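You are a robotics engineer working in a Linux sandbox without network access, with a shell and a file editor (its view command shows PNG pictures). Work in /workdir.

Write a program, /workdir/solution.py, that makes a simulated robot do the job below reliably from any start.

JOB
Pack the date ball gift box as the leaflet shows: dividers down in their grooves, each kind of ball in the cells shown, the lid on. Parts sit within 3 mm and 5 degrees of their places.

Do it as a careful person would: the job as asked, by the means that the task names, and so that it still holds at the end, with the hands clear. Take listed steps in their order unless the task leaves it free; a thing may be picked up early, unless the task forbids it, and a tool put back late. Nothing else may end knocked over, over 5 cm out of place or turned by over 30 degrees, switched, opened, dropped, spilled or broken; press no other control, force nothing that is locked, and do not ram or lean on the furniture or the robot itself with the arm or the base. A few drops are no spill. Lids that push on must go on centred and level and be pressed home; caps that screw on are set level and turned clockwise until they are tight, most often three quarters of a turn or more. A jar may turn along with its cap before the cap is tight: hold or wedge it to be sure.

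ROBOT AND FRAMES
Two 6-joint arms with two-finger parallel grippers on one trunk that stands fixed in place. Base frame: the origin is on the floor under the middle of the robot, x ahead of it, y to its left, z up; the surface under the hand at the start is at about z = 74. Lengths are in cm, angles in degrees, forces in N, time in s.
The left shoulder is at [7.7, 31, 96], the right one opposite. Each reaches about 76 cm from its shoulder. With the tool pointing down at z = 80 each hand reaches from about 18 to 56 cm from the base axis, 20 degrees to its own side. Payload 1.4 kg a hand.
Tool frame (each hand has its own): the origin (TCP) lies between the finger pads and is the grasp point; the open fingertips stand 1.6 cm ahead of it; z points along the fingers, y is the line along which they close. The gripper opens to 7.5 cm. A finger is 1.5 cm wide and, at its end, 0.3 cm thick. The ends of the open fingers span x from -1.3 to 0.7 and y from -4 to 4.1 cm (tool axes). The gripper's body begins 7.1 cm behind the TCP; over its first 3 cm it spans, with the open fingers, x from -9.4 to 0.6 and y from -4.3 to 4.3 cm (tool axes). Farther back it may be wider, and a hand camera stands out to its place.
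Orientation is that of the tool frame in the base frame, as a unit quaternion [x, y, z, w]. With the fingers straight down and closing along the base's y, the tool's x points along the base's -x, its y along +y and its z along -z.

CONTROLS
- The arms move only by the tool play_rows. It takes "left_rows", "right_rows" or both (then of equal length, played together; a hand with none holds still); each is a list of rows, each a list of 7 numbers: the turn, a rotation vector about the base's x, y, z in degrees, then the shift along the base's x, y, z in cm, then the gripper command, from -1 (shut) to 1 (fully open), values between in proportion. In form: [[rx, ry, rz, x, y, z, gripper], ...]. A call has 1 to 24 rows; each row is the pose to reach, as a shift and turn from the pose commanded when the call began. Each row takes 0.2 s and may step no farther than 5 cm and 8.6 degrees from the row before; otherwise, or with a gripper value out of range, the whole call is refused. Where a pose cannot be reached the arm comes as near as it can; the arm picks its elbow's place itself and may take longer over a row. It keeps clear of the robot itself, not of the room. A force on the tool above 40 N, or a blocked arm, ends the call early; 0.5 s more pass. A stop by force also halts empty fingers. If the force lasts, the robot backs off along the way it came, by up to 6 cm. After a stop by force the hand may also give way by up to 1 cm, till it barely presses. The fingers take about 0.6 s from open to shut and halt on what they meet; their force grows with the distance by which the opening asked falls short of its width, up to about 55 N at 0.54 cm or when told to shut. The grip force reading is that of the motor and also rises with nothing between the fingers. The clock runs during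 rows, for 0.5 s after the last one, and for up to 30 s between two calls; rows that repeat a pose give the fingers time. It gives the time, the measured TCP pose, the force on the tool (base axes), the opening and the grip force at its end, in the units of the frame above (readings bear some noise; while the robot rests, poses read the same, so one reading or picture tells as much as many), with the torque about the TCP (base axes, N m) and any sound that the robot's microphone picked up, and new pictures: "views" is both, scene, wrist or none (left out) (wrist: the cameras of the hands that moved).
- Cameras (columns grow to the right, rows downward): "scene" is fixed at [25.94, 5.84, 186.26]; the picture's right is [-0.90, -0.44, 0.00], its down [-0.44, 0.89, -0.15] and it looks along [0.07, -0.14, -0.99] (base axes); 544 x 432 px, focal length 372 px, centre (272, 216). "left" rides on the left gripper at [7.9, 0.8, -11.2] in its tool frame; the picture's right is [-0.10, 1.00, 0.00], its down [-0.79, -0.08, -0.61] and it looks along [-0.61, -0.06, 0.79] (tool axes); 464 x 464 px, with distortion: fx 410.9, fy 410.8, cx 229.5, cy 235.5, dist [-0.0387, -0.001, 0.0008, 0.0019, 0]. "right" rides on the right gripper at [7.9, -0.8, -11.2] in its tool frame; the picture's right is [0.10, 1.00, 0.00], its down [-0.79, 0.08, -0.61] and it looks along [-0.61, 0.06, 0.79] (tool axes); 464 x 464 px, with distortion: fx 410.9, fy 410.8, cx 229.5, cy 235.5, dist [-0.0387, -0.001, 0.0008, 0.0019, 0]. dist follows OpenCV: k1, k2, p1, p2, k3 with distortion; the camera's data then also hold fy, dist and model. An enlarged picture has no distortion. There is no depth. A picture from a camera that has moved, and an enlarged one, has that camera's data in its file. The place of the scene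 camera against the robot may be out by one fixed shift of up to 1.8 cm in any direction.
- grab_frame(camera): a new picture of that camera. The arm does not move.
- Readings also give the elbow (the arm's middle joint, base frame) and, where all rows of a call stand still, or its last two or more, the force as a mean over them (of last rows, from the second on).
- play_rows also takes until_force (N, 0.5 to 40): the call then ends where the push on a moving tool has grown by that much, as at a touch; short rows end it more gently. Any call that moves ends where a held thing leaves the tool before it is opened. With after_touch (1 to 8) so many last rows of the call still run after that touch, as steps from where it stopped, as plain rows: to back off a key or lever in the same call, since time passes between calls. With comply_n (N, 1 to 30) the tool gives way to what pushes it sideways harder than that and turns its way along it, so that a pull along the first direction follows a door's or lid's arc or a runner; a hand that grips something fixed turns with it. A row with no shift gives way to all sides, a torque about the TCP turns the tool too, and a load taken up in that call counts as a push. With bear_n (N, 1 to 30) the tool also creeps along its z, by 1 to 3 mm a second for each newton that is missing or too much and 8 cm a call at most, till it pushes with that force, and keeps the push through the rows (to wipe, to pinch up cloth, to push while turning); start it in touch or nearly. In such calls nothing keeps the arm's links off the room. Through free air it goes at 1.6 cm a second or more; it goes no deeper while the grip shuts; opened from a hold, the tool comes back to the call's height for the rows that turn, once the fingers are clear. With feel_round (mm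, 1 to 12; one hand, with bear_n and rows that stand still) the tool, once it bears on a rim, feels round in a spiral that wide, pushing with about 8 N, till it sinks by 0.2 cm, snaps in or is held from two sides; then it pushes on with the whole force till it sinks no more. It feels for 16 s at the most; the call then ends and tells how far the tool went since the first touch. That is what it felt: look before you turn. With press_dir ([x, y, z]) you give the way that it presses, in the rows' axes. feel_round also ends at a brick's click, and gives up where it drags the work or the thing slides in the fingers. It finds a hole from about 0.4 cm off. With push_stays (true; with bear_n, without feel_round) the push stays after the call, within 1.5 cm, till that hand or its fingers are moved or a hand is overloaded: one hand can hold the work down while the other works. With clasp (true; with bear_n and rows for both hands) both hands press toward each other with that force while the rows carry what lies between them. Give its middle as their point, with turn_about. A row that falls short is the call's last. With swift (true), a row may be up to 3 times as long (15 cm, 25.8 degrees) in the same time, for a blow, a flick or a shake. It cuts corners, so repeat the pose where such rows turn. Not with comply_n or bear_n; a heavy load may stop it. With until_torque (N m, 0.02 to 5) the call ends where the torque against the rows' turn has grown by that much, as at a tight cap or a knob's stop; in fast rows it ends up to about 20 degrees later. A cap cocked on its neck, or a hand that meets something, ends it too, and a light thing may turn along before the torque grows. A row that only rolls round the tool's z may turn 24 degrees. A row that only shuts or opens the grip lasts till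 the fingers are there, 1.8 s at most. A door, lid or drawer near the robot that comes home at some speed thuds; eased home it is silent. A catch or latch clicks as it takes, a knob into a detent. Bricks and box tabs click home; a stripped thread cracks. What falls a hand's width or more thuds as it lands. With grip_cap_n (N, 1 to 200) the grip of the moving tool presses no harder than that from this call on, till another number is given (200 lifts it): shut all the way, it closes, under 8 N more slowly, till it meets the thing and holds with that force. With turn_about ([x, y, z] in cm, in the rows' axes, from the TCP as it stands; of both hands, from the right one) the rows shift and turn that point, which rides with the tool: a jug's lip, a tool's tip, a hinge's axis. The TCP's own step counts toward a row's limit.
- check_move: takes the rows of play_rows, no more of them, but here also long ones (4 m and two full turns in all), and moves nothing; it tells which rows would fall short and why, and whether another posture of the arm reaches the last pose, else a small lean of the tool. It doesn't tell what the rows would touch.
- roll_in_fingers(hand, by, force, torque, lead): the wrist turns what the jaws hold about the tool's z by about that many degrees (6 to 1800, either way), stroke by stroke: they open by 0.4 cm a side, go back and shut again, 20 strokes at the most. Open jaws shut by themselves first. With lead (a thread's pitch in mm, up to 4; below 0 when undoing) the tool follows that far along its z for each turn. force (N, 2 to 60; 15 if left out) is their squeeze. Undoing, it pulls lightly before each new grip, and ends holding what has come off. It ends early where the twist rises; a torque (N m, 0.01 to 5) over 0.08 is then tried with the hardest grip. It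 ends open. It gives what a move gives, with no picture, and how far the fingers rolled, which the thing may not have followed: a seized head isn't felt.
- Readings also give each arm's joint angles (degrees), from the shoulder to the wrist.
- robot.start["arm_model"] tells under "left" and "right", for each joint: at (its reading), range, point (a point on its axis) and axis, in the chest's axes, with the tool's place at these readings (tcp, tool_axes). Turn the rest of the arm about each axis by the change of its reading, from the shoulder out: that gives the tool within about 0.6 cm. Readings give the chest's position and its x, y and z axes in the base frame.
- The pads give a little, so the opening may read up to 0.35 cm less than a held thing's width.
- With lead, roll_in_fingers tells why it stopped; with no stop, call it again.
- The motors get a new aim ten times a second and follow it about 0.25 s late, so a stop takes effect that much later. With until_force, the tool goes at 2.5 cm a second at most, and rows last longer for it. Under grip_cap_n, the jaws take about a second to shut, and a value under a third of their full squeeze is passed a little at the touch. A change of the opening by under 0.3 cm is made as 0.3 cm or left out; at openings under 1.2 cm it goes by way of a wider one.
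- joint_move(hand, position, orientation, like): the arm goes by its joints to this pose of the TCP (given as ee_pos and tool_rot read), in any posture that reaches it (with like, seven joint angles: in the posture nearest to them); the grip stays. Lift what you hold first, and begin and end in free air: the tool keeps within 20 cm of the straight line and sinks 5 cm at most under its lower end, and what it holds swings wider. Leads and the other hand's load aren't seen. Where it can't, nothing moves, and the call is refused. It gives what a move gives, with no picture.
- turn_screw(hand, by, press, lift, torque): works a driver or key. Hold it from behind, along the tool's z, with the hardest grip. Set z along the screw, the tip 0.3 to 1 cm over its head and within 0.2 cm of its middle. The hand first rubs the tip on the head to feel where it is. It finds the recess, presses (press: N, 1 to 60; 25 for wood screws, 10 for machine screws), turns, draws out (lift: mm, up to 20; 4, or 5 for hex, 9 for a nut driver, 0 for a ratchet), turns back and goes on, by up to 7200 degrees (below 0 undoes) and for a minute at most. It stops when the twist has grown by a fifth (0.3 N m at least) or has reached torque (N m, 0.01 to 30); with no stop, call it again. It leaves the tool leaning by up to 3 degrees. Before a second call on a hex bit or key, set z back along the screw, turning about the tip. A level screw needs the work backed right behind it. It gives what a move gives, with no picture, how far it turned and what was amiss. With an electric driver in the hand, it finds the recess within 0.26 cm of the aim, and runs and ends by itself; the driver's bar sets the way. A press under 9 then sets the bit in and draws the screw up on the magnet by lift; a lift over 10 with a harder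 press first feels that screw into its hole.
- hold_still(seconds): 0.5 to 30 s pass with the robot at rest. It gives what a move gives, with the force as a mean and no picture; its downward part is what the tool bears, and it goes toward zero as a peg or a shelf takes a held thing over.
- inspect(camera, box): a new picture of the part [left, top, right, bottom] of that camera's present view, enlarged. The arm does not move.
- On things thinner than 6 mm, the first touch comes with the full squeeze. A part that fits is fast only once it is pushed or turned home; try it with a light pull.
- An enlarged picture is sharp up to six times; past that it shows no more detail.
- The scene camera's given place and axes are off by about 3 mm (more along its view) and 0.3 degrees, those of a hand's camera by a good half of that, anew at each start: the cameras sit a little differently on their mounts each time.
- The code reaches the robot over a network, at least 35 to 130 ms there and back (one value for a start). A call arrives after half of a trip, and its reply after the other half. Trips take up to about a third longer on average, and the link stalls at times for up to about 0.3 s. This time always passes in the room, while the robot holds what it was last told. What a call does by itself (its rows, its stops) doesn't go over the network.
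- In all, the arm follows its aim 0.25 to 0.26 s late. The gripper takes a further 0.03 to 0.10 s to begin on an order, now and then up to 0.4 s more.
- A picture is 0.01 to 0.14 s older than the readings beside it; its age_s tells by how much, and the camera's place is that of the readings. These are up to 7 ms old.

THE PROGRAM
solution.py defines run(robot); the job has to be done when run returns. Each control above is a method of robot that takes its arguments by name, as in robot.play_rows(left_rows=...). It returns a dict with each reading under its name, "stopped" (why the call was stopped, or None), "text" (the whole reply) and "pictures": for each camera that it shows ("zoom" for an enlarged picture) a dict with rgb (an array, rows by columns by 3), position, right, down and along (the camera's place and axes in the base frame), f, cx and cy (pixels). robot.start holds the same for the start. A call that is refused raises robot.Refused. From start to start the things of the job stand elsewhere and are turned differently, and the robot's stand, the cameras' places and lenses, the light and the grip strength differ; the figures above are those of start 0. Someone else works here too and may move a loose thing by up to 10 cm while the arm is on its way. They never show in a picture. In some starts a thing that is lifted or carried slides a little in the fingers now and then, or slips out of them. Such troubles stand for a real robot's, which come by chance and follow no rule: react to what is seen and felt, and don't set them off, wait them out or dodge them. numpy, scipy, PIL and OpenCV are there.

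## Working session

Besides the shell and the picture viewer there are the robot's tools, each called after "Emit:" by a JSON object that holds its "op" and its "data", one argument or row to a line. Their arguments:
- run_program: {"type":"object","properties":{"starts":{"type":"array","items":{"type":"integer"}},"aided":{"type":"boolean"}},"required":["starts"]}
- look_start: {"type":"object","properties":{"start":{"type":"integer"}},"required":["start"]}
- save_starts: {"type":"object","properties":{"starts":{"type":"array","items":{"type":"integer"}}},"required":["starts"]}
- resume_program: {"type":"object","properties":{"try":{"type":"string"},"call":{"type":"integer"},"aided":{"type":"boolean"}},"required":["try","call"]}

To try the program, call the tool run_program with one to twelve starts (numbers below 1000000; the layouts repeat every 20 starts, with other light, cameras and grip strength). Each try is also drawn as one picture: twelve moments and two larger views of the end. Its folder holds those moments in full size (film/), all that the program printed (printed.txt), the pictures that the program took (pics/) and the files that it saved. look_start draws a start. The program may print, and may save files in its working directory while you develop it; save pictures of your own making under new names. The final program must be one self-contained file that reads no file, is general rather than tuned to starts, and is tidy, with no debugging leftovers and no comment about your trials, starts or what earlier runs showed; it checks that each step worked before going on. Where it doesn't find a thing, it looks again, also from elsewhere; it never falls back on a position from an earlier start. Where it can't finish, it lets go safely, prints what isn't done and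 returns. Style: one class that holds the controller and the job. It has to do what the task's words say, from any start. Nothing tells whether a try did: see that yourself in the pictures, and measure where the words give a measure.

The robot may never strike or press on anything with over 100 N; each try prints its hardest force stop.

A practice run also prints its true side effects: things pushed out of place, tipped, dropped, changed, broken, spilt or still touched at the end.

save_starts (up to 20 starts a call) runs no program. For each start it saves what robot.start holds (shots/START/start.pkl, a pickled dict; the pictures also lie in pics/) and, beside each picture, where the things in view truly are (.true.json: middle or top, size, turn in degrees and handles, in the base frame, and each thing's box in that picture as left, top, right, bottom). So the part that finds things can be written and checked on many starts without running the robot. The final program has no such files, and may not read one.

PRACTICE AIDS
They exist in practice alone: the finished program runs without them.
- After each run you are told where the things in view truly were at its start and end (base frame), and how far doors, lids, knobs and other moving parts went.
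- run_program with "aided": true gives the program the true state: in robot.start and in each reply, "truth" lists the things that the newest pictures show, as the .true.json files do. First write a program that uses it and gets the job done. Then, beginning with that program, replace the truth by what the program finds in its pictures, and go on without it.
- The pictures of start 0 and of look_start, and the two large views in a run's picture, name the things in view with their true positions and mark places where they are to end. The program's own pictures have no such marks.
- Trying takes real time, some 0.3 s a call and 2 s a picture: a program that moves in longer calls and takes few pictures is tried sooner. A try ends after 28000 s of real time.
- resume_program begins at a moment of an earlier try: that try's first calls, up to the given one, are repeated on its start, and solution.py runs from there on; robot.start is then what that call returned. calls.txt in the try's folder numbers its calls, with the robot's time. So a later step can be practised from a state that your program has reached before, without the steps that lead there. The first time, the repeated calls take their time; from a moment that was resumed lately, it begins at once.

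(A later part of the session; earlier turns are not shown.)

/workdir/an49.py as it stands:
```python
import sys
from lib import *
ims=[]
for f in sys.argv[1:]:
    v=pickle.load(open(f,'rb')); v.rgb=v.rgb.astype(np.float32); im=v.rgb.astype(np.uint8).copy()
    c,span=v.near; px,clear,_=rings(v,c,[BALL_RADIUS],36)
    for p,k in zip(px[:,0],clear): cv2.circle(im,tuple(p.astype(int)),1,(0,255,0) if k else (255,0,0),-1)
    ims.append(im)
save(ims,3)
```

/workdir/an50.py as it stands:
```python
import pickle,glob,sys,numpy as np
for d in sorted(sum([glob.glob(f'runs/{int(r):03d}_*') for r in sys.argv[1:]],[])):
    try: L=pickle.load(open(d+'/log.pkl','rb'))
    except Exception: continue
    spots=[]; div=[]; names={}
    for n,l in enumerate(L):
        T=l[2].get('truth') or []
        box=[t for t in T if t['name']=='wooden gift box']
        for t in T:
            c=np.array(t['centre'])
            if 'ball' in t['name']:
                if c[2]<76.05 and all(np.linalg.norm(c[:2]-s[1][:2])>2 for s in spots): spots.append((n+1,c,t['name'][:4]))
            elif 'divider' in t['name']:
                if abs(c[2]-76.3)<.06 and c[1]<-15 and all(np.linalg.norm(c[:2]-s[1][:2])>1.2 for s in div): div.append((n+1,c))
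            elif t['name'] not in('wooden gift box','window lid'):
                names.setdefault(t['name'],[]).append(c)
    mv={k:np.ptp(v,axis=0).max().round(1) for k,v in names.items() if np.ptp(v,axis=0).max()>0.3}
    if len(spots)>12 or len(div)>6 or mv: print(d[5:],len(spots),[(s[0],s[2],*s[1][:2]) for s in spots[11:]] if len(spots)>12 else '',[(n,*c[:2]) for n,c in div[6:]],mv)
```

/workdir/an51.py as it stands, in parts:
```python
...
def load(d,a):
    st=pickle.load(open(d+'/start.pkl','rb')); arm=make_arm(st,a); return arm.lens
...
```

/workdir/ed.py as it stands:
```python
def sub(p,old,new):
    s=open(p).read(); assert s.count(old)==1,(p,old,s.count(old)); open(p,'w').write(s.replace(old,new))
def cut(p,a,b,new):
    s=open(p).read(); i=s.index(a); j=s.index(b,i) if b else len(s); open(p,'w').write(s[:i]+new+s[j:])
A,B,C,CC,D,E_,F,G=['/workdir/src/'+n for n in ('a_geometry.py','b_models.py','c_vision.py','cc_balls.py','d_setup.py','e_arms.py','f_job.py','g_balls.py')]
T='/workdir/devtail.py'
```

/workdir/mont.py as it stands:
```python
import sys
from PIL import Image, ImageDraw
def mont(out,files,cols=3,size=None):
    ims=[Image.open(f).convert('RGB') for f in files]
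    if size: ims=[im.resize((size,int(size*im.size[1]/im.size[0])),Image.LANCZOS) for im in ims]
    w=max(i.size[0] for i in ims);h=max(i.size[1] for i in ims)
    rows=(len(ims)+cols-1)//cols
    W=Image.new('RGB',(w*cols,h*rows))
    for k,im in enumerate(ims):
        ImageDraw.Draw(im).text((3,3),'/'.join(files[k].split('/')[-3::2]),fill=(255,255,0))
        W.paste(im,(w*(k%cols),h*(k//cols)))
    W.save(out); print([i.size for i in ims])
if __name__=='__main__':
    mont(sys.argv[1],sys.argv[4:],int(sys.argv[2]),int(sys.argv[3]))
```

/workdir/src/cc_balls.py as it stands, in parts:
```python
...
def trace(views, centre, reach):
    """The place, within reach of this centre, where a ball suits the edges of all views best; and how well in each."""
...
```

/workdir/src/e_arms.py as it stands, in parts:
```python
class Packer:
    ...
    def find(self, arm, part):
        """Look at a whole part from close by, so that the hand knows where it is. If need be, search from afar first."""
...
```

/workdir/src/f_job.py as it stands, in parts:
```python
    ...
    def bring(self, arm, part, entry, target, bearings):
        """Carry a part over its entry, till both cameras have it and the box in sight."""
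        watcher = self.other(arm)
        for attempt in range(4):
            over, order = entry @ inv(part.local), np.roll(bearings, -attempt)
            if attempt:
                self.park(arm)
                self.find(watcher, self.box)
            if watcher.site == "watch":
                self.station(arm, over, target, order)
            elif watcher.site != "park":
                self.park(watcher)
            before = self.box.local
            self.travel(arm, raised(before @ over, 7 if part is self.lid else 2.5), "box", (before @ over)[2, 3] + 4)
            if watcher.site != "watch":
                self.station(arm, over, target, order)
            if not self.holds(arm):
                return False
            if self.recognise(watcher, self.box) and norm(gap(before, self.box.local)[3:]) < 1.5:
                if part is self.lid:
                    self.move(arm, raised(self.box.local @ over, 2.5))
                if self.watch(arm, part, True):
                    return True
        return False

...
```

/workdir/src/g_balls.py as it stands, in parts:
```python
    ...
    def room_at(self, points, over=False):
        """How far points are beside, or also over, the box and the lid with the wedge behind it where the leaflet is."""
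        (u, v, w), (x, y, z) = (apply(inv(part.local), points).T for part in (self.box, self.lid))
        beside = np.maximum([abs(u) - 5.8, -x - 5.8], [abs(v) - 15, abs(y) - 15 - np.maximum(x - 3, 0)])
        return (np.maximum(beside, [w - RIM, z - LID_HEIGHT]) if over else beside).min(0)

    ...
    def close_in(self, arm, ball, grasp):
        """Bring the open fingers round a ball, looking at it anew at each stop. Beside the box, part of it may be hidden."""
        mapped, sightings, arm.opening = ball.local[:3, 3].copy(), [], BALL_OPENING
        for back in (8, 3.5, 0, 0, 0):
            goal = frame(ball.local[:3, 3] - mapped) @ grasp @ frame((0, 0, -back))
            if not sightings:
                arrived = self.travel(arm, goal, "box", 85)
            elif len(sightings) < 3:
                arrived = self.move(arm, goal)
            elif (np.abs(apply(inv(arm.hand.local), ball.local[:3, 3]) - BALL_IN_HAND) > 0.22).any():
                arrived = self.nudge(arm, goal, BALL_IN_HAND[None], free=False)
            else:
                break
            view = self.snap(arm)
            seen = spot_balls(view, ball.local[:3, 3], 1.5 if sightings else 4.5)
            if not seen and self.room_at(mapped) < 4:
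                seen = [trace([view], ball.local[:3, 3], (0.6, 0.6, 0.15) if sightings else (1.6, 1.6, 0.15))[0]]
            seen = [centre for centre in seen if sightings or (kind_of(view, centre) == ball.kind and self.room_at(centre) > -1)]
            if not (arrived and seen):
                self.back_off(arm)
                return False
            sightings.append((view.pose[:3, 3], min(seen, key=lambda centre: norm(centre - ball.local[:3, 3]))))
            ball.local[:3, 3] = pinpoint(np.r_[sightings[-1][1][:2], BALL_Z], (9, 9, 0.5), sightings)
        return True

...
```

```bash
cd /workdir; python3 summ.py 050 | cut -c1-900; for s in runs/050_start*; do grep "^seat" $s/dev.txt | tail -1; done; python3 an50.py 050 | head -20
```

```text
050_start100 18:D0(49 2N) 67:D1(41 2N) 108:D2(40 2N) 148:D3(42 2N) 190:D4(32 2N) 222:D5(47 2N) 269:B2r28(25 0.14) 294:B0l28(26 0.16/0.24) 320:B1l35(21 0.06) 341:B3r35(23 0.08/0.14) 364:R21(17) 381:B4r28(25 0.13/0.11) 406:R0(15) 421:B5r28(26 0.12/0.22) 447:B6l21(23 0.20/0.23) 470:B7l28(21 0.23) 491:B10r35(33 0.08/0.13) 524:B9l35(44 0.29/0.36 0.23/0.27) 568:B8l35(29 0.20/0.17) 597:R0(14) 611:B11r28(46 0.58/0.75 0.10/0.03) 657:LID(56 p2 2N)
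050_start101 18:D0(36 2N) 54:D1(39 2N) 93:D2(34 2N) 127:D3(36 2N) 163:D4(30 2N) 193:D5(40 2N) 233:B0l0(41 0.68/0.71 0.03/0.10) 274:B1l7(24 0.00/0.06) 298:B2l7(25 0.05/0.03) 323:B4l28(28 0.12/0.09) 351:B3l21(24 0.04/0.03) 375:B5l35(21 0.05/0.13) 396:B6l-14(46 0.50/0.45 0.04/0.03) 442:B8l0(27 0.15/0.12) 469:B7l0(46 0.65/0.66 0.02/0.07) 515:B9l14(25 0.12/0.12) 540:B10l21(43 0.66 0.08) 583:B11l21(36 !1 0.25) 619:LID(48 2N)
050_start102 18:D0(42 2N) 60:D1(31 2N) 91:D2(28 2N) 119:D3(33 2N) 152:D4(55 p3 2N) 207:D5(38 2N) 245:B0l7(34 0.05/0.06) 279:B3l21(25 0.18) 304:B2l14(39 0.71 0.06) 343:B1l7(46 0.80/0.80 0.20/0.17) 389:B4l28(26 0.05/0.09) 415:B5l35(26 0.05) 441:B6l0(34 0.16/0.14) 475:B7l0(47 0.40/0.40 0.18/0.11) 522:B8l14(23 0.09/0.09) 545:B10l21(25 0.16/0.22) 570:B11l21(42 0.69/0.66 0.06/0.06) 612:B9l0(43 0.02/0.03) 655:LID(50 p2 2N)
050_start103 18:D0(55 2N) 73:D1(46 2N) 119:D2(47 2N) 166:D3(45 2N) 211:D4(40 2N) 251:D5(72 p3 2N) 323:B0l21(24 0.16/0.04) 347:B2l35(23 0.18/0.14) 370:B1l28(29 0.10/0.15) 399:B3l35(21 0.02) 420:B4l35(58 0.71/0.75 0.10/0.04) 478:R0(18) 496:B5r35(30 0.18/0.15) 526:B6l14(23 0.17/0.14) 549:B7l21(51 0.36/0.32 0.08/0.04) 600:B10l35(14 !1 miss) 614:B8l21(69 0.34/0.36 0.01/0.11) 683:B10l35(44 0.09/0.09) 727:B9l28(61 0.42/0.40 0.01/0.08) 788:B11l35(36 0.09/0.12) 824:LID(43 2N)
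050_start104 18:D0(54 2N) 72:D1(36 2N) 108:D2(37 2N) 145:D3(37 2N) 182:D4(31 2N) 213:D5(62 2N) 275:B0l21(50 0.73/0.92 0.13/0.22) 325:B1l21(35 0.08) 360:B2l35(22 0.12/0.18) 382:B3l35(21 0.25) 403:B4l35(36 0.13/0.16) 439:R28(14) 453:B5r35(47 0.64/0.61 0.13/0.04) 500:B6l7(48 0.81 0.10) 548:B7l14(31 0.12/0.16) 579:B8l21(12 miss) 591:B8l21(25 0.13/0.18) 616:B10l35(14 miss) 630:B10l35(24 0.13/0.16) 654:B11l35(32 0.13/0.10) 686:B9l28(25 0.16/0.24) 711:LID(53 p2 2N)
050_start105 18:D0(52 2N) 70:D1(35 2N) 105:D2(28 2N) 133:D3(29 2N) 162:D4(30 2N) 192:D5(47 2N) 239:B0l14(48 0.77/0.75 0.10/0.11) 287:B1l14(27 0.05/0.06) 314:B3l28(25 0.17/0.15) 339:B2l21(25 0.23/0.31) 364:B4l35(21 0.04/0.06) 385:B5l35(24 0.06/0.11) 409:B6l0(26 0.11/0.11) 435:B9l21(31 0.13/0.15) 466:B7l7(22 0.03/0.04) 488:B10l28(22 0.12/0.13) 510:B8l14(42 0.55/0.59 0.12/0.15) 552:B11l28(27 0.21/0.33) 579:LID(52 p2 2N)
050_start106 17:D0(46 2N) 63:D1(37 2N) 100:D2(37 2N) 137:D3(41 p2 2N) 178:D4(37 2N) 215:D5(62 p3 2N) 277:B0l7(47 0.59/0.58 0.12/0.09) 324:B2l14(22 0.05/0.09) 346:B3l21(31 0.01/0.09) 377:B4l21(26 0.24/0.20) 403:B1l21(22 0.11/0.08) 425:B5l21(26 0.22) 451:B6l0(38 0.87 0.17) 489:B8l7(26 0.12/0.17) 515:B7l0(22 0.06/0.07) 537:B10l14(32 0.16/0.12) 569:B11l21(52 0.66 0.12) 621:B9l21(26 0.18/0.09) 647:LID(55 p2 2N)
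050_start107 17:D0(79 p4 2N) 96:D1(28 2N) 124:D2(36 2N) 160:D3(31 2N) 191:D4(34 2N) 225:D5(45 2N) 270:B0l0(24 0.11/0.04) 294:B1l7(36 0.07/0.02) 330:B2l7(26 0.05) 356:B3l14(26 0.17) 382:B4l28(22 0.17/0.12) 404:B5l35(33 0.05) 437:B7l0(30 0.18/0.23) 467:B6l0(63 0.65/0.61 0.53/0.59 0.05/0.09) 530:B10l14(33 0.05/0.13) 563:B11l28(33 0.13/0.22) 596:B8l21(43 0.27/0.30 0.10/0.06) 639:B9l21(32 0.08/0.06) 671:LID(47 p2 2N)
050_start108 18:D0(37 2N) 55:D1(30 2N) 85:D2(29 2N) 114:D3(34 2N) 148:D4(34 2N) 182:D5(44 p2 2N) 226:B0l0(29 0.08/0.14) 255:B1l0(29 0.04) 284:B2l7(31 0.05) 315:B3l14(31 0.23) 346:B5l35(23 0.13/0.20) 369:B4l21(27 0.15/0.19) 396:B7l0(25 0.19/0.27) 421:B6l-7(30 0.01/0.08) 451:B9l14(21 0.13/0.12) 472:B8l0(45 0.28/0.35 0.12/0.14) 517:B11l21(31 !1 0.17/0.32) 548:B10l7(56 0.45/0.60 0.16/0.25) 604:LID(43 p2 2N)
050_start109 18:D0(43 2N) 61:D1(38 2N) 99:D2(44 2N) 143:D3(36 2N) 179:D4(40 2N) 219:D5(34 2N) 253:B0l7(23 0.08/0.07) 276:B1l14(51 0.32/0.26 0.10/0.08) 327:B2r28(26 0.09) 353:B3r28(25 0.04) 378:B4l35(34 0.17/0.12) 412:B5l35(23 0.21/0.23) 435:B7l7(22 0.22/0.24) 457:B6l0(21 0.11/0.09) 478:B9l21(30 0.07/0.13) 508:B8l14(24 0.14/0.19) 532:B11l35(24 0.24/0.16) 556:B10l14(51 0.36/0.39 0.08/0.07) 607:LID(45 p2 5N)
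050_start110 18:D0(78 p3 2N) 96:D1(39 2N) 135:D2(39 2N) 174:D3(32 2N) 206:D4(29 2N) 235:D5(52 2N) 287:B0l7(23 0.25/0.24) 310:B1l14(22 0.18/0.29) 332:B3r28(24 0.12) 356:B2l21(26 0.19/0.21) 382:B4l35(28 0.13/0.12) 410:B5r35(35 0.12) 445:B7l7(40 0.26/0.31 0.06/0.17) 485:B6l0(25 0.19/0.25) 510:B8l14(21 0.09/0.14) 531:B11l35(59 0.38/0.41 0.10/0.10) 590:R-7(18) 608:B10l35(32 0.17) 640:R-7(14) 654:B9l28(35 0.10/0.11) 689:LID(43 p2 2N)
050_start111 18:D0(43 2N) 61:D1(40 2N) 101:D2(29 2N) 130:D3(37 2N) 167:D4(33 2N) 200:D5(53 2N) 253:B0l0(25 0.10/0.21) 278:B1l7(25 0.14/0.18) 303:B3l21(32 0.05) 335:B2l14(28 0.16/0.20) 363:B4l28(34 0.08/0.09) 397:B5l35(8 miss) 405:B5l35(27 0.17/0.17) 432:B6l0(64 0.58 0.15) 496:B7l0(42 0.66/0.66 0.07/0.04) 538:B8l0(88 0.22/0.28) 626:B9l14(24 0.11) 650:B11l28(37 0.19/0.11) 687:B10l14(47 0.37/0.32 0.14/0.13) 734:LID(48 p2 2N wf)
seat [-0.09 -0.06 -0.11 -0.11 -0.06 -0.03 -0.09 -0.06 -0.02 -0.11 -0.06  0.06]
seat [-0.07 -0.08 -0.03 -0.01 -0.08 -0.01 -0.07 -0.11  0.02 -0.01 -0.11  0.04]
seat [-0.12  0.1   0.01 -0.09  0.1  -0.07 -0.13  0.09  0.03 -0.09  0.09 -0.04]
seat [-0.09 -0.05 -0.07 -0.12 -0.05 -0.02 -0.09 -0.04  0.02 -0.12 -0.04  0.06]
seat [-0.09 -0.07 -0.16 -0.08 -0.07 -0.07 -0.09 -0.08 -0.03 -0.08 -0.08  0.06]
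seat [-0.08 -0.05 -0.11 -0.09 -0.05 -0.04 -0.08 -0.04  0.02 -0.09 -0.04  0.09]
seat [-0.13  0.09 -0.02 -0.11  0.09 -0.05 -0.13  0.08  0.05 -0.11  0.08  0.01]
seat [-0.1  -0.1  -0.04 -0.12 -0.1  -0.   -0.1  -0.09 -0.   -0.12 -0.09  0.03]
seat [-0.13 -0.09  0.02 -0.07 -0.09 -0.02 -0.13 -0.11  0.06 -0.07 -0.11  0.02]
seat [-0.05 -0.1  -0.15 -0.08 -0.1  -0.06 -0.05 -0.09 -0.03 -0.08 -0.09  0.06]
seat [-0.09 -0.09 -0.02 -0.11 -0.09  0.   -0.09 -0.09  0.01 -0.11 -0.09  0.04]
seat [-0.09 -0.11 -0.04 -0.1  -0.11 -0.05 -0.09 -0.11  0.03 -0.1  -0.11  0.03]
```

```bash
cd /workdir; grep -H "!!" runs/050_start*/dev.txt | cut -c1-260; for s in 103 104 111; do grep -B6 "took False" runs/050_start$s/dev.txt | grep -v "^  [lr] c" | cut -c1-150; done; ls runs/050_start*/view_miss*; python3 an49.py runs/050_start*/view_miss*
```

```text
runs/050_start101/dev.txt: !! 586 play_rows None ["left hand out of reach, approached as far as the arm can: row 9 (row 9: the arm would meet the robot's body; short by 0.7 cm and 4.0 degrees)"]
runs/050_start103/dev.txt: !! 605 play_rows None ["left hand out of reach, approached as far as the arm can: row 1 (row 1: the arm would meet the robot's body; short by 1.2 cm and 0.0 degrees)"]
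runs/050_start108/dev.txt: !! 520 play_rows None ["left hand out of reach, approached as far as the arm can: row 11 (row 11: the arm would meet the robot's body; short by 1.1 cm and 9.0 degrees)"]
take left sesame [35.18 28.79 75.85] 35 turn -15 cost 2
 pin [34.7  28.92 76.02] seen [-0.08  0.03  0.06]
 !! 605 play_rows None ["left hand out of reach, approached as far as the arm can: row 1 (row 1: the arm would meet the robot's body; short by 1.2 cm 
took False width 4.75 force 0.1 in hand [34.7  28.92 76.02]
take left coconut [49.4  30.24 75.85] 21 turn -61 cost 9
 pin [49.77 29.66 75.86] seen [-0.    0.01  0.01]
missed 583
took False width 4.84 force 0.0 in hand [49.77 29.66 75.86]
--
take left sesame [39.37 35.14 75.85] 35 turn 76 cost 12
 pin [38.62 33.76 75.43] seen [ 0.03  0.21 -0.17]
missed 621
took False width 4.77 force 0.1 in hand [38.62 33.76 75.43]
rests 1.0529222148331636 [-0.07  0.04  0.08] true [0.04 0.08 0.  ]
== checkpoint 397
== place_ball 35 5
take left plain date [32.83 27.33 75.85] 35 turn -31 cost 4
took False width 4.85 force 0.0 in hand [32.83 27.33 75.85]
runs/050_start104/view_miss_583.pkl
runs/050_start104/view_miss_621.pkl
```

```bash
cd /workdir; awk '/== checkpoint 538/,/== checkpoint 626/' runs/050_start111/dev.txt | grep -v "^  [lr] c" | cut -c1-150 | head -60;  awk '/== checkpoint 734/,0' runs/050_start111/dev.txt | grep -B3 -A3 "watch failed" | cut -c1-170
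```

```text
== checkpoint 538
== place_ball 0 8
take left coconut [37.63 42.16 75.85] 0 turn 30 cost 4
 pin [37.99 42.71 75.61] seen [ 0.07  0.08 -0.25]
 pin [38.01 42.67 75.5 ] seen [ 0.04  0.12 -0.14] [ 0.03 -0.01 -0.1 ]
 pin [38.04 42.65 75.39] seen [-0.    0.01  0.01] [ 0.01 -0.05 -0.04]
took True width 3.25 force 2.9 in hand [-0.22  0.    0.99]
 fit304 c552 0.1s box:44/0.92 sho:3/0.75 r=0.89[ 0.37 -0.25 -0.07 -0.29 -0.45 -0.06]
 fit305 c552 0.1s box:126/0.85 sho:2/0.50 r=0.83[-0.02  0.    0.01 -0.02 -0.05  0.06]
 fit306 c552 0.1s box:36/0.77 sho:0/0.00 r=0.79[ 0.56 -0.25 -0.06  0.07 -0.27 -0.08]
 fit307 c552 0.1s box:108/0.67 sho:0/0.00 r=0.69[-0.11 -0.04 -0.06 -0.02  0.02  0.04]
 fit308 c552 0.1s box:41/0.80 sho:4/1.00 r=0.89[ 0.51 -0.23  0.01 -0.1  -0.22 -0.07]
 fit309 c552 0.1s box:121/0.90 sho:3/0.60 r=0.87[-0.02  0.06 -0.06 -0.01 -0.02  0.07]
 fit310 c552 0.0s box:111/0.83 sho:2/0.40 r=0.81[-0.02  0.02 -0.02 -0.    0.    0.02]
 fit311 c556 0.1s box:111/0.93 sho:7/1.00 r=0.82[ 0.05 -0.02 -0.33  0.17 -0.22  0.15]
 fit312 c556 0.1s box:267/0.94 sho:4/0.67 r=0.84[ 0.18  0.11  0.04  0.04 -0.06  0.01]
 fit313 c556 0.1s box:65/0.49 sho:9/0.69 r=0.52[ 0.24  0.13 -0.22 -0.17  0.01  0.19]
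 fit314 c556 0.1s box:187/0.61 sho:7/0.64 r=0.58[-0.04  0.02 -0.01  0.01  0.02  0.01]
 fit315 c556 0.1s box:51/0.50 sho:11/0.61 r=0.46[ 0.13  0.18 -0.28  0.01 -0.22  0.21]
 fit316 c556 0.1s box:145/0.58 sho:11/0.61 r=0.52[ 0.07  0.04  0.01  0.01 -0.03  0.  ]
 fit317 c556 0.1s box:269/0.94 sho:3/0.50 r=0.84[ 0.03  0.02  0.    0.   -0.01  0.01]
 fit318 c561 0.1s box:60/0.90 sho:1/0.33 r=0.77[ 0.35 -0.08  0.2  -0.05 -0.22  0.15]
 fit319 c561 0.1s box:80/0.86 sho:0/0.00 r=0.75[-0.07  0.05 -0.02  0.01 -0.01  0.05]
 fit320 c561 0.1s box:57/0.85 sho:0/0.00 r=0.75[ 0.38 -0.2   1.75  0.28 -0.65  0.15]
 fit321 c561 0.1s box:78/0.80 sho:0/0.00 r=0.72[ 0.01  0.14  0.    0.04 -0.02  0.01]
 fit322 c561 0.1s box:60/0.97 sho:2/0.29 r=0.81[ 0.25 -0.1   0.1   0.09 -0.44  0.18]
 fit323 c561 0.1s box:78/0.91 sho:2/0.29 r=0.76[-0.    0.06 -0.02  0.01 -0.02  0.04]
 fit324 c561 0.0s box:77/0.91 sho:3/0.43 r=0.77[ 0.03  0.06  0.01  0.02 -0.   -0.01]
 fit325 c565 0.1s box:108/0.92 sho:6/1.00 r=0.80[-0.11 -0.01 -0.24  0.27 -0.2   0.02]
 fit326 c565 0.1s box:264/0.94 sho:3/0.50 r=0.84[ 0.11  0.02  0.01  0.01 -0.03 -0.02]
 fit327 c565 0.1s box:67/0.52 sho:10/0.83 r=0.55[ 0.01  0.17 -0.15 -0.07  0.06  0.06]
 fit328 c565 0.1s box:184/0.61 sho:8/0.73 r=0.59[-0.1  -0.07 -0.03 -0.02  0.04 -0.01]
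 fit329 c565 0.1s box:53/0.52 sho:10/0.62 r=0.48[-0.1   0.19 -0.2   0.09 -0.17  0.09]
 fit330 c565 0.1s box:144/0.58 sho:9/0.56 r=0.51[ 0.01 -0.01 -0.01  0.01  0.   -0.03]
 fit331 c565 0.1s box:264/0.94 sho:3/0.50 r=0.85[ 0.01 -0.01 -0.   -0.   -0.   -0.  ]
 fit332 c570 0.1s box:62/0.91 sho:0/0.00 r=0.79[ 0.   -0.04  0.17 -0.05 -0.2  -0.07]
 fit333 c570 0.1s box:82/0.86 sho:0/0.00 r=0.77[-0.02 -0.05  0.   -0.02 -0.02  0.03]
 fit334 c570 0.1s box:61/0.97 sho:4/0.67 r=0.82[ 0.02 -0.05  0.12  0.09  0.1  -0.08]
 fit335 c570 0.1s box:79/0.93 sho:3/0.50 r=0.80[ 0.03 -0.01  0.02 -0.   -0.02  0.01]
 fit336 c570 0.1s box:54/0.87 sho:0/0.00 r=0.74[ 0.21 -0.16  0.03  0.26 -0.02 -0.12]
 fit337 c570 0.1s box:76/0.77 sho:0/0.00 r=0.72[-0.03  0.07  0.01  0.03  0.    0.02]
 fit338 c570 0.0s box:79/0.94 sho:3/0.43 r=0.78[ 0.04  0.1   0.    0.03 -0.01 -0.01]
 fit339 c574 0.1s box:110/0.93 sho:6/0.86 r=0.80[-0.15  0.01 -0.15 -0.24 -0.17  0.03]
 fit340 c574 0.1s box:268/0.95 sho:4/0.67 r=0.83[ 0.1  -0.01  0.01 -0.   -0.03 -0.  ]
 fit341 c574 0.1s box:68/0.52 sho:10/0.77 r=0.54[ 0.06  0.06 -0.07 -0.06  0.06  0.05]
 fit342 c574 0.1s box:183/0.60 sho:7/0.54 r=0.57[-0.12  0.   -0.04  0.    0.05  0.01]
 fit343 c574 0.1s box:51/0.52 sho:10/0.59 r=0.46[-0.15  0.07 -0.16  0.1  -0.14  0.07]
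 fit344 c574 0.1s box:146/0.59 sho:9/0.53 r=0.52[-0.02  0.02 -0.02  0.02  0.01 -0.02]
 fit345 c574 0.1s box:266/0.94 sho:4/0.57 r=0.82[-0.    0.01 -0.    0.    0.    0.01]
 fit346 c579 0.1s box:62/0.90 sho:0/0.00 r=0.77[-0.01 -0.03  0.1  -0.08 -0.24 -0.03]
 fit347 c579 0.1s box:82/0.85 sho:0/0.00 r=0.74[-0.07 -0.06  0.02 -0.01 -0.01  0.04]
 fit348 c579 0.1s box:56/0.90 sho:0/0.00 r=0.77[ 0.08 -0.1  -0.05  0.25 -0.02 -0.05]
 fit349 c579 0.1s box:77/0.86 sho:0/0.00 r=0.72[-0.05  0.04  0.02  0.02 -0.    0.03]
 fit350 c579 0.1s box:60/0.94 sho:3/0.43 r=0.79[-0.03 -0.11  0.09  0.06  0.08 -0.03]
 fit351 c579 0.1s box:79/0.91 sho:4/0.57 r=0.79[-0.01 -0.03  0.01 -0.01 -0.02  0.02]
 fit352 c579 0.0s box:80/0.93 sho:4/0.57 r=0.80[ 0.01  0.06  0.    0.02 -0.    0.  ]
 fit353 c582 0.1s box:42/0.86 sho:1/0.33 r=0.86[ 0.16 -0.08  0.32  0.2  -0.1  -0.05]
 fit354 c582 0.1s box:143/0.88 sho:1/0.33 r=0.85[-0.02  0.03 -0.03  0.01  0.02  0.01]
 fit355 c582 0.1s box:37/0.73 sho:3/0.75 r=0.75[ 0.11 -0.18  0.26  0.35  0.26 -0.07]
 fit356 c582 0.1s box:115/0.76 sho:1/0.25 r=0.74[ 0.    0.08  0.01  0.03 -0.    0.01]
bear 2 [ 0.3 -1.4  1. ] [ 0.02 -0.04 -0.1   0.02 -0.03 -0.17]
bear 2 [ 0.4 -1.5  3.4] [ 0.01  0.14  0.05 -0.03  0.07  0.06]
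 fit468 c774 0.1s box:51/0.58 lid:124/0.75 r=0.38[-0.1  -0.36 -0.03  0.01 -0.04  0.  ] l=0.75[-0.02 -0.36  0.01 -0.11  0.03 -0.05]
watch failed
bear 0 [-0.5 -1.  -1.1] [ 0.04  0.01 -0.08  0.03 -0.    0.06]
  r c777 dq[ 0.   -5.05 -4.52  9.56  0.    0.  ] err[-0.02 -0.33  0.01  0.03  0.01 -0.1 ] xyz[0.05 0.01 0.19] sd -0.39 0.84
 fit469 c779 0.2s box:63/0.67 lid:143/0.73 l=0.74[-0.02 -0.44 -0.01 -0.08  0.01 -0.11] r=0.50[-0.1  -0.36  0.15 -0.08  0.01 -0.14]
```

```bash
cd /workdir; awk '/== checkpoint 538/,/== checkpoint 626/' runs/050_start111/dev.txt | grep -v "^ fit" | cut -c1-130 | sed -n 8,50p; cd runs/050_start111; python3 ../../mont.py ../../v/m2.png 4 340 fit310.jpg fit317.jpg fit324.jpg fit331.jpg fit338.jpg fit345.jpg fit352.jpg fit359.jpg
```

```text
 pin [38.01 42.67 75.5 ] seen [ 0.04  0.12 -0.14] [ 0.03 -0.01 -0.1 ]
  l c546 dq[-0.05  4.71  2.33 -7.14  0.1  -0.02] err[-0.03  0.05 -0.06  0.1   0.21 -0.13] xyz[-0.05  0.08 -0.02] sd -0.12 0.78
 pin [38.04 42.65 75.39] seen [-0.    0.01  0.01] [ 0.01 -0.05 -0.04]
  l c549 dq[ 0.   -5.69 -2.84  8.54  0.    0.  ] err[ 0.05  0.35  0.14 -0.02  0.02 -0.01] xyz[-0.15 -0.09 -0.25] sd -0.22 0.85
took True width 3.25 force 2.9 in hand [-0.22  0.    0.99]
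  l c550 dq[ 76.57  15.69 -29.08  12.71   0.2  -26.76] err[ 0.31 -0.19 -0.03 -0.23 -0.29  0.06] xyz[-0.17 -0.31  0.14] sd -0.16 0.
  r c551 dq[ 44.13 -39.94  40.59 -14.89 -31.27 -18.98] err[-0.07 -0.65 -0.19  0.37 -0.07  0.08] xyz[-0.1  -0.    0.25] sd 0.04 0.5
  l c554 dq[-94.93 -37.01  12.41  24.85   0.78 -42.2 ] err[-0.08  0.68 -0.44  0.03  0.12  0.1 ] xyz[ 0.1   0.18 -0.15] sd -0.36 0.
  r c555 dq[ 40.88  30.64 -21.93  -0.81  37.11 103.8 ] err[ 0.1   0.18 -0.23  0.13  0.12  0.11] xyz[0.02 0.05 0.02] sd -0.01 0.53
  r c557 dq[-84.74   9.49 -17.58  14.84  -5.79 -84.46] err[ 0.06  0.25 -0.14 -0.02 -0.03 -0.08] xyz[ 0.09 -0.03 -0.06] sd -0.09 0.
  l c559 dq[ 94.55  37.25 -13.33 -24.17  -0.6   42.19] err[ 0.01 -0.16  0.01  0.25 -0.08 -0.19] xyz[-0.06  0.05  0.12] sd -0.3 0.7
  r c560 dq[ 39.14 -18.88  26.01  -8.49 -33.96 -43.06] err[ 0.11  0.11  0.31 -0.43 -0.11  0.27] xyz[ 0.02  0.08 -0.17] sd -0.12 0.
  l c563 dq[-94.45 -37.9   13.96  23.7    0.59 -41.9 ] err[-0.49 -0.23  0.17  0.15  0.13 -0.4 ] xyz[-0.32  0.15  0.05] sd -0.23 0.
  r c564 dq[ 45.47   9.27  -8.44  -6.26  40.05 127.31] err[-0.02 -0.13  0.11  0.1  -0.03 -0.03] xyz[-0.07 -0.07  0.01] sd -0.08 0.
  r c566 dq[-84.77   9.39 -17.89  15.18  -5.92 -84.38] err[ 0.22 -0.3  -0.23  0.31 -0.07  0.13] xyz[0.05 0.14 0.24] sd 0.01 0.54
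  l c568 dq[ 94.91  38.22 -14.04 -24.08  -0.6   42.57] err[ 0.14  0.02 -0.2   0.2   0.12  0.53] xyz[-0.07 -0.09  0.07] sd -0.23 0.
  r c569 dq[ 39.17 -18.43  26.63  -9.43 -33.7  -43.02] err[ 0.32  0.17  0.17 -0.4   0.22  0.42] xyz[ 0.04  0.07 -0.16] sd -0.04 0.
  l c572 dq[-94.54 -38.06  14.15  23.77   0.39 -42.6 ] err[ 0.21  0.28 -0.04  0.03  0.07 -0.09] xyz[ 0.08 -0.04 -0.12] sd -0.31 0.
  r c573 dq[ 45.05   9.36  -8.88  -5.71  39.47 126.9 ] err[-0.1  -0.16  0.04  0.06  0.01 -0.21] xyz[ 0.   -0.08  0.05] sd 0.01 0.5
  r c575 dq[-84.7    9.23 -17.68  15.15  -6.01 -84.32] err[-0.57  0.11 -0.15 -0.12  0.02 -0.67] xyz[-0.13 -0.32  0.01] sd -0.02 0.
  l c577 dq[ 94.22  37.78 -13.96 -23.93  -0.59  42.24] err[-0.14 -0.22  0.22 -0.26 -0.1  -0.14] xyz[0.09 0.01 0.06] sd -0.24 0.81
  r c578 dq[ 39.97 -18.98  26.43  -8.79 -33.62 -42.17] err[-0.01  0.2  -0.38  0.42 -0.01  0.18] xyz[-0.02  0.    0.1 ] sd -0.08 0.
  r c580 dq[-11.11 -16.4   11.36   2.29   0.3    4.68] err[ 0.07 -0.25 -0.04  0.29  0.26  0.15] xyz[-0.13 -0.02  0.05] sd -0.0 0.4
  l c581 dq[  3.17   9.46 -17.47   8.19   0.09   3.04] err[ 0.06  0.3  -0.57  0.64  0.   -0.24] xyz[-0.06  0.04  0.01] sd -0.32 0.
  l c584 dq[-97.51 -47.7   31.89  15.33   0.51 -44.81] err[ 0.05 -0.02  0.1  -0.13  0.    0.11] xyz[ 0.03 -0.02 -0.04] sd -0.31 0.
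  r c585 dq[ 61.42  33.37 -27.14  -8.39  39.57 127.17] err[-0.12 -0.44  0.44 -0.53 -0.18  0.02] xyz[0.03 0.02 0.03] sd 0.13 0.51
  r c587 dq[-88.63   2.3  -10.48  14.89  -6.42 -89.01] err[-0.04  0.05 -0.19  0.05 -0.07  0.01] xyz[ 0.04 -0.04  0.05] sd 0.11 0.5
  l c589 dq[ 94.27  38.98 -15.77 -23.04  -0.47  41.34] err[ 0.02 -0.49  0.49 -0.54  0.02  0.05] xyz[ 0.04 -0.07  0.14] sd -0.16 0.
  r c590 dq[ 38.01 -18.63  26.24  -8.96 -33.46 -42.97] err[-0.28  0.31  0.44 -0.12 -0.06 -0.42] xyz[-0.08 -0.09 -0.31] sd 0.01 0.4
  l c593 dq[-94.32 -38.75  15.32  23.63   0.48 -41.4 ] err[ 0.28  0.16 -0.04  0.05 -0.11  0.31] xyz[ 0.13 -0.15 -0.07] sd -0.2 0.8
  r c594 dq[ 46.98   9.15  -8.86  -6.17  39.48 127.99] err[ 0.25  0.28 -0.07  0.01 -0.01  0.2 ] xyz[-0.06  0.12 -0.09] sd -0.07 0.
  r c596 dq[-84.99   8.76 -17.46  15.17  -5.93 -84.62] err[ 0.13 -0.43  0.61 -0.52  0.09  0.1 ] xyz[-0.    0.06 -0.06] sd 0.06 0.4
  l c598 dq[ 94.01  39.2  -16.36 -22.85  -0.4   41.11] err[-0.09 -0.26  0.16 -0.09  0.09 -0.11] xyz[0.09 0.05 0.12] sd -0.12 0.87
  r c599 dq[ 37.64 -17.97  25.25  -8.33 -33.67 -43.27] err[-0.06  0.7  -0.13  0.01 -0.17 -0.22] xyz[ 0.09  0.02 -0.19] sd -0.15 0.
  l c602 dq[-94.22 -39.21  16.36  22.91   0.38 -41.3 ] err[ 0.19 -0.36  0.72 -0.37  0.09  0.21] xyz[-0.06 -0.16 -0.13] sd -0.01 0.
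  r c603 dq[ 46.86   8.62  -8.16  -6.36  39.64 127.81] err[ 0.03 -0.28  0.05  0.01 -0.05 -0.11] xyz[-0.04 -0.01  0.1 ] sd -0.06 0.
  r c605 dq[-84.61   9.39 -17.68  15.3   -5.96 -84.19] err[ 0.12 -0.09 -0.91  0.74  0.01  0.2 ] xyz[0.07 0.03 0.43] sd -0.04 0.4
  l c607 dq[ 94.15  39.9  -17.41 -22.3   -0.51  41.2 ] err[ 0.13  0.34 -0.64  0.12 -0.02 -0.18] xyz[ 0.05 -0.22  0.  ] sd -0.11 0.
  r c608 dq[ 37.52 -18.29  26.86  -9.59 -33.6  -43.65] err[-0.14 -0.12 -0.2   0.27  0.02  0.14] xyz[-0.03 -0.06  0.13] sd 0.0 0.43
align 3.25 [-0.07  0.47  0.  ]
  l c612 dq[0.   0.   0.19 0.   0.   0.  ] err[-0.14 -0.08 -0.12  0.36  0.02 -0.01] xyz[0.06 0.12 0.12] sd -0.11 0.88
  l c613 dq[ 0.66  2.39 -0.28  0.    0.    0.95] err[-0.22 -0.3  -0.58 -0.05 -0.08 -0.15] xyz[ 0.37 -0.26  0.42] sd -0.02 0.94
align 1.69 [0.08 0.17 0.  ]
[(340, 340), (340, 340), (340, 340), (340, 340), (340, 340), (340, 340), (340, 340), (340, 340)]
```

View /workdir/v/m2.png

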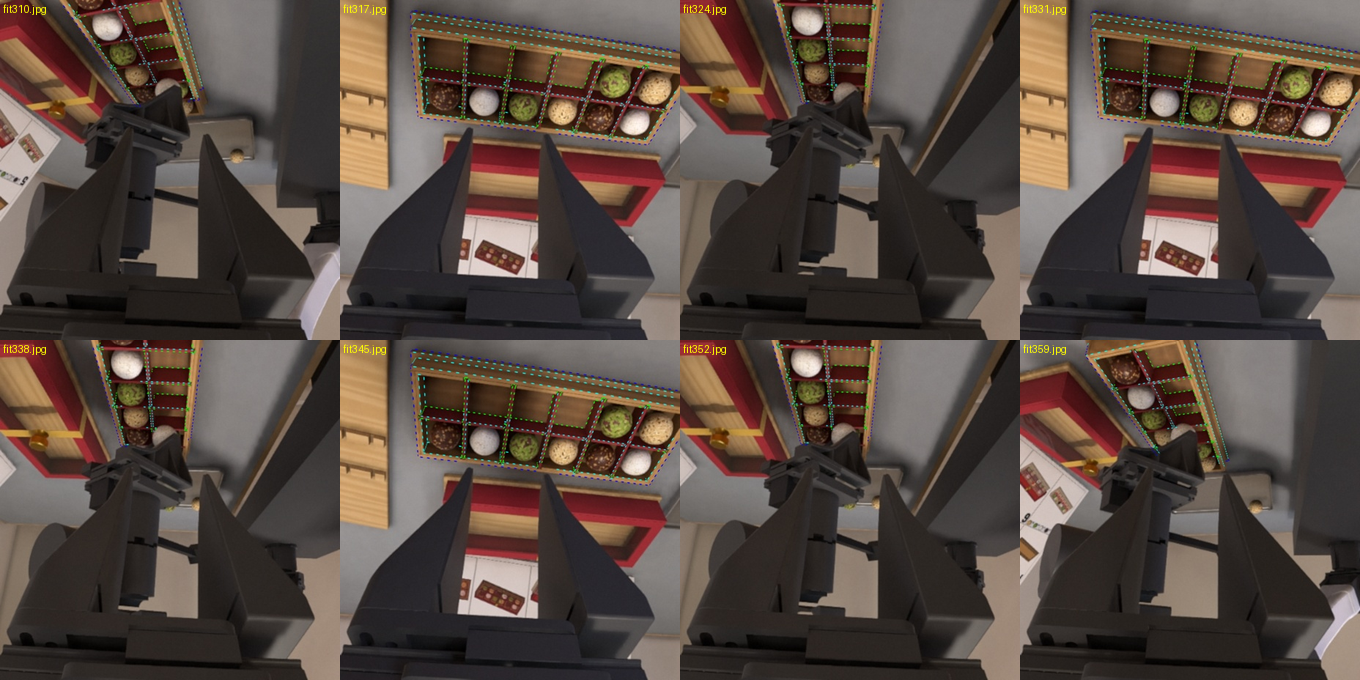

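View /workdir/v/m.png

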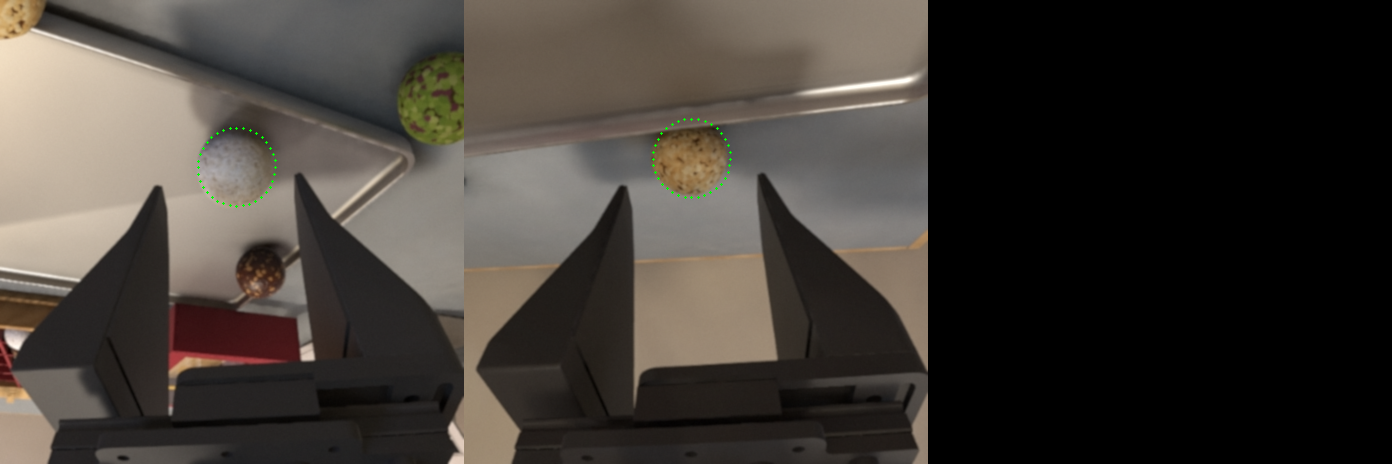

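```bash
cd /workdir; python3 - <<'EOF'
from ed import *
sub(F,'''                self.find(watcher, self.box)
            if watcher.site == "watch":''','''                self.find(watcher, self.box)
                watcher.biases.pop("watch", None)
            if watcher.site == "watch":''')
sub(G,'''            if not seen and self.room_at(mapped) < 4:
                seen = [trace([view], ball.local[:3, 3], (0.6, 0.6, 0.15) if sightings else (1.6, 1.6, 0.15))[0]]
''','''            if not seen and (sightings or self.room_at(mapped) < 4):
                centre, match = trace([view], ball.local[:3, 3], (0.6, 0.6, 0.15) if sightings else (1.6, 1.6, 0.15))
                seen = [centre] if match[0] > 0.14 else []
''')
sub(G,'Beside the box, part of it may be hidden.','Part of its outline may be hidden.')
EOF
awk '/== checkpoint 397/,/== checkpoint 432/' runs/050_start111/dev.txt | grep -E "take|surveyed|pin|took"; grep surveyed runs/050_start111/dev.txt | head -1; sed -n 398,402p runs/050_start111/calls.txt | cut -c1-100; ls runs/050_start111/pics | awk -F_ '$1>=396 && $1<=412'
python3 - <<'EOF'
from lib import *
for f in ('runs/050_start104/view_miss_583.pkl','runs/050_start104/view_miss_621.pkl'):
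    v=pickle.load(open(f,'rb')); v.rgb=v.rgb.astype(np.float32); c,_=v.near; c2,m=trace([v],c,(0.6,0.6,0.15)); print((c2-c).round(2),m)
EOF
```

```text
take left plain date [32.83 27.33 75.85] 35 turn -31 cost 4
took False width 4.85 force 0.0 in hand [32.83 27.33 75.85]
surveyed 7 [(3, 30, 35), (3, 29, 28), (0, 38, 42), (1, 41, 22), (1, 41, 28), (2, 23, 34), (2, 23, 23)]
take left plain date [41.14 28.08 75.85] 35 turn 0 cost 0
 pin [42.58 27.17 75.91] seen [-0.03  0.    0.02]
 pin [42.5  27.21 76.06] seen [ 0.05 -0.04 -0.13] [-0.02  0.02  0.08]
 pin [42.37 27.35 76.17] seen [ 0.11 -0.12 -0.03] [-0.04  0.14  0.05]
took True width 3.27 force 1.3 in hand [-0.17  0.    0.84]
surveyed 12 [(2, 23, 33), (2, 23, 22), (2, 24, 41), (1, 40, 21), (3, 30, 22), (1, 33, 27), (3, 29, 35), (1, 40, 27), (3, 27, 28), (0, 36, 42), (0, 49, 38), (0, 34, 33)]
398 602.1 s play_rows
399 602.1 s grab_frame
400 604.2 s play_rows
401 608.8 s play_rows
402 613.4 s play_rows
399_left.json
399_left.png
400_zoom.json
400_zoom.png
405_left.json
405_left.png
406_zoom.json
406_zoom.png
409_left.json
409_left.png
411_left.json
411_left.png
[ 0.  -0.6 -0.2] [0.14]
[ 0.12  0.11 -0.2 ] [0.2]
```

```bash
cd /workdir/runs/050_start111; python3 ../../mont.py ../../v/m2.png 3 400 pics/405_left.png pics/409_left.png pics/411_left.png; ls pics | awk -F_ '$1>=250 && $1<=262' | tr '\n' ' '; grep -E "^take " dev.txt; sed -n 397,412p calls.txt | tr '\n' ';'
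```

```text
[(400, 400), (400, 400), (400, 400)]
253_right.json 253_right.png 254_zoom.json 254_zoom.png 259_right.json 259_right.png 260_zoom.json 260_zoom.png take left coconut [34.35 32.82 75.85] 0 turn 0 cost 0
take left plain date [39.86 27.39 75.85] 7 turn 0 cost 0
take left pistachio [30.18 22.1  75.85] 21 turn -46 cost 7
take left sesame [23.71 41.39 75.85] 14 turn 46 cost 7
take left coconut [49.04 38.5  75.85] 28 turn 0 cost 0
take left plain date [32.83 27.33 75.85] 35 turn -31 cost 4
take left plain date [41.14 28.08 75.85] 35 turn 0 cost 0
take left sesame [23.46 22.74 75.85] 0 turn 30 cost 6
take left pistachio [28.86 28.38 75.85] 0 turn -45 cost 7
take left coconut [37.63 42.16 75.85] 0 turn 30 cost 4
take left plain date [41.34 22.3  75.85] 14 turn 0 cost 6
take left pistachio [29.96 35.2  75.85] 28 turn 46 cost 7
take left sesame [23.14 33.85 75.85] 14 turn 61 cost 32
397 596.1 s inspect;398 602.1 s play_rows;399 602.1 s grab_frame;400 604.2 s play_rows;401 608.8 s play_rows;402 613.4 s play_rows;403 613.5 s grab_frame;404 619.0 s play_rows;405 619.1 s grab_frame;406 622.7 s play_rows;407 626.1 s play_rows;408 626.1 s grab_frame;409 628.4 s play_rows;410 628.5 s grab_frame;411 630.5 s play_rows;412 630.6 s grab_frame;
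```

View /workdir/v/m2.png

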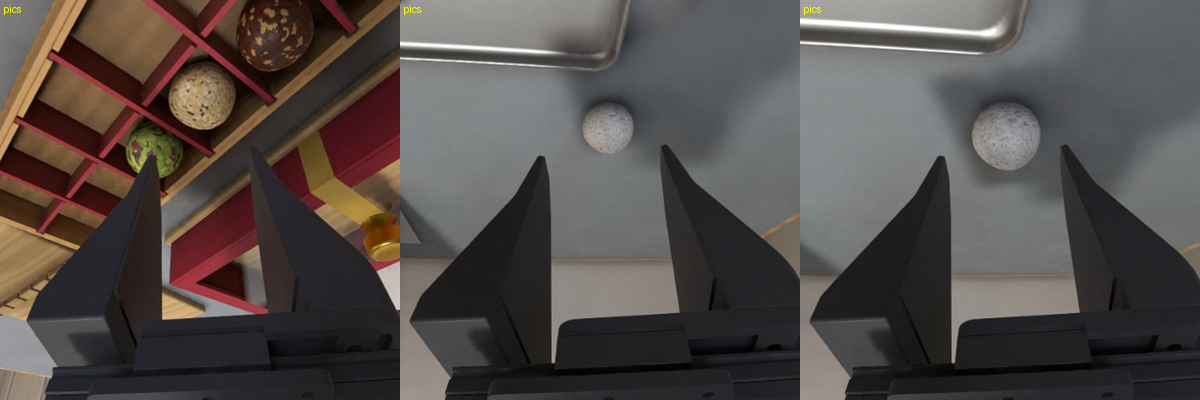

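```bash
cd /workdir; python3 - <<'EOF'
from ed import *
sub(G,"1.5 if sightings else 4.5)","1.5 if sightings else 6)")
EOF
cat build.py; awk 'length>120 {print FILENAME":"FNR": "length": "$0}' src/*.py | cut -c5-
```

```text
"""python3 build.py [final] [resume=path] [script=code]"""
import sys,glob
src=''.join(open(f).read() for f in sorted(glob.glob('/workdir/src/*.py')))
o=dict(a.split('=',1) if '=' in a else (a,True) for a in sys.argv[1:])
if 'final' not in o:
    src+=f"\nRESUME={o.get('resume')!r}\nSCRIPT={o.get('script')!r}\nCHECKS=['set_divider','place_ball','close_lid','relay']\n"+open('/workdir/devtail.py').read()
    if 'quiet' in o: src+="\nVERBOSE=False\n"
open('/workdir/solution.py','w').write(src)
compile(src,'solution.py','exec'); print(len(src.split('\n')),'lines')
a_geometry.py:30: 121: PRINTED_TONES = np.array([(0.1, 0.12, -0.3), (0.32, 0.35, -1.3), (0.2, 0.37, -0.6), (0.08, 0.39, -0.9)])  # against paper
a_geometry.py:34: 122: CARD_HEAD_START, LID_HEAD_START = 0.45, 0.25     # by so much the end that a slanting way would carry astray goes in first
b_models.py:88: 122:     hulls = [[(x, s * (width / 2 + y), z) for z, front, back, thick in pair for x in (front, back) for y in (-0.2, thick)]
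c_vision.py:132: 121:     e.sign = np.select([e.tone == 0, e.tone == 1, recess], [2 * (s1 == RED) - 1, 2 * (s1 == WOOD) - 1, np.sign(d0 - d1)],
cc_balls.py:38: 125:         best = reach * grid[np.interp(at + 51 * np.arange(len(match)), np.arange(match.size), match.ravel()).sum(1).argmax()]
cc_balls.py:62: 122:     edge = np.vstack([np.linspace(a, b, n, endpoint=False) for a, b, n in zip(TIP_OUTLINE, TIP_OUTLINE[1:], (14, 6, 14))])
e_arms.py:14: 122:         self.key, self.balls, self.packed, self.vacated, self.failures, self.rims = None, [], {}, [], [], np.zeros((0, 3))
e_arms.py:164: 128:         return max(100 + miss if miss > 0.3 else max(0, bend - q[ELBOW]) for q, miss in reached) + cramped * (10 + 15 * cramped)
e_arms.py:206: 124:         """Find a part in the hand's picture. From close by a small offset is the hand's error, a large one a moved part."""
e_arms.py:254: 121:         """Look at a whole part from close by, so that the hand knows where it is. If need be, search from afar first."""
f_job.py:113: 123:         """Level a part and push it straight down, harder only where it sticks, till it is home. Then take the push off."""
f_job.py:187: 129:                     origin = None, frame((pose_of(part) + origin[1])[:3, 3] * (0.5, 0.5, 0) + (TABLE_Z + 1.5) * UP), FALLEN_SLACK
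f_job.py:220: 121:             grasp = holding(knob, KNOB_IN_HAND, bearing(self.box.local[:3, 3] - arm.base) - yaw_of(self.box.local), tilt)
f_job.py:228: 123:         self.fetch(arm, lid, grasp, entry, (0, -3 * arm.side, RIM), arm.side * np.array([45, 60, 30, 75]), (0.1, 0.1, 0.2))
g_balls.py:13: 121:         """How far points are beside, or also over, the box and the lid with the wedge behind it where the leaflet is."""
g_balls.py:30: 121:         for spot in ((-4, 33), (8, 33), (-10, 33), (0, 45), (0, 20), (-12, 12), (-12, -8), (10, 12), (10, -8), (0, -22)):
g_balls.py:50: 127:         ball = body("ball", ball_shape(), frame(apply(inv(self.box.local), traces[cell][0])), self.box, kind=self.missing()[0])
g_balls.py:91: 129:         grasps = [self.grasp_on(arm, point, tilt) for tilt in BALL_TILTS] if loose else [(T, self.distrust(T)) for T in straight]
g_balls.py:92: 122:         return np.array([cost + self.strain(arm, [T, raised(T, 3)], 85) for T, cost in grasps]) + 0.4 * np.abs(BALL_TILTS)
g_balls.py:112: 129:             seen = [centre for centre in seen if sightings or (kind_of(view, centre) == ball.kind and self.room_at(centre) > -1)]
g_balls.py:167: 127:                 print("rests", ball.share, ball.local[:3, 3] - CELLS[cell], *true_offset(self, ball, frame(CELLS[cell])))  #DEV
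g_balls.py:177: 127:         """Close the fingertips round the middle of a cell, along the way that its ball lies off. Gives the arm that has it."""
g_balls.py:184: 121:             options.append((cost + 0.4 * abs(tilt) + 0.2 * abs(askew) + 100 * abs(off @ entry[:2, 0]), arm, entry, hold))
g_balls.py:221: 123:         """Go for one of these cells, with the ball, the hand and the tilt that suit best. Tells whether that went well."""
g_balls.py:227: 121:                     here, far = self.costs(arm, ball.local[:3, 3], True), 0.3 * norm(ball.local[:3, 3] - self.right.base)
g_balls.py:272: 132:         steps = [("looking the things over", self.prepare), *((f"divider {k + 1}", partial(self.set_divider, k)) for k in range(6)),
```

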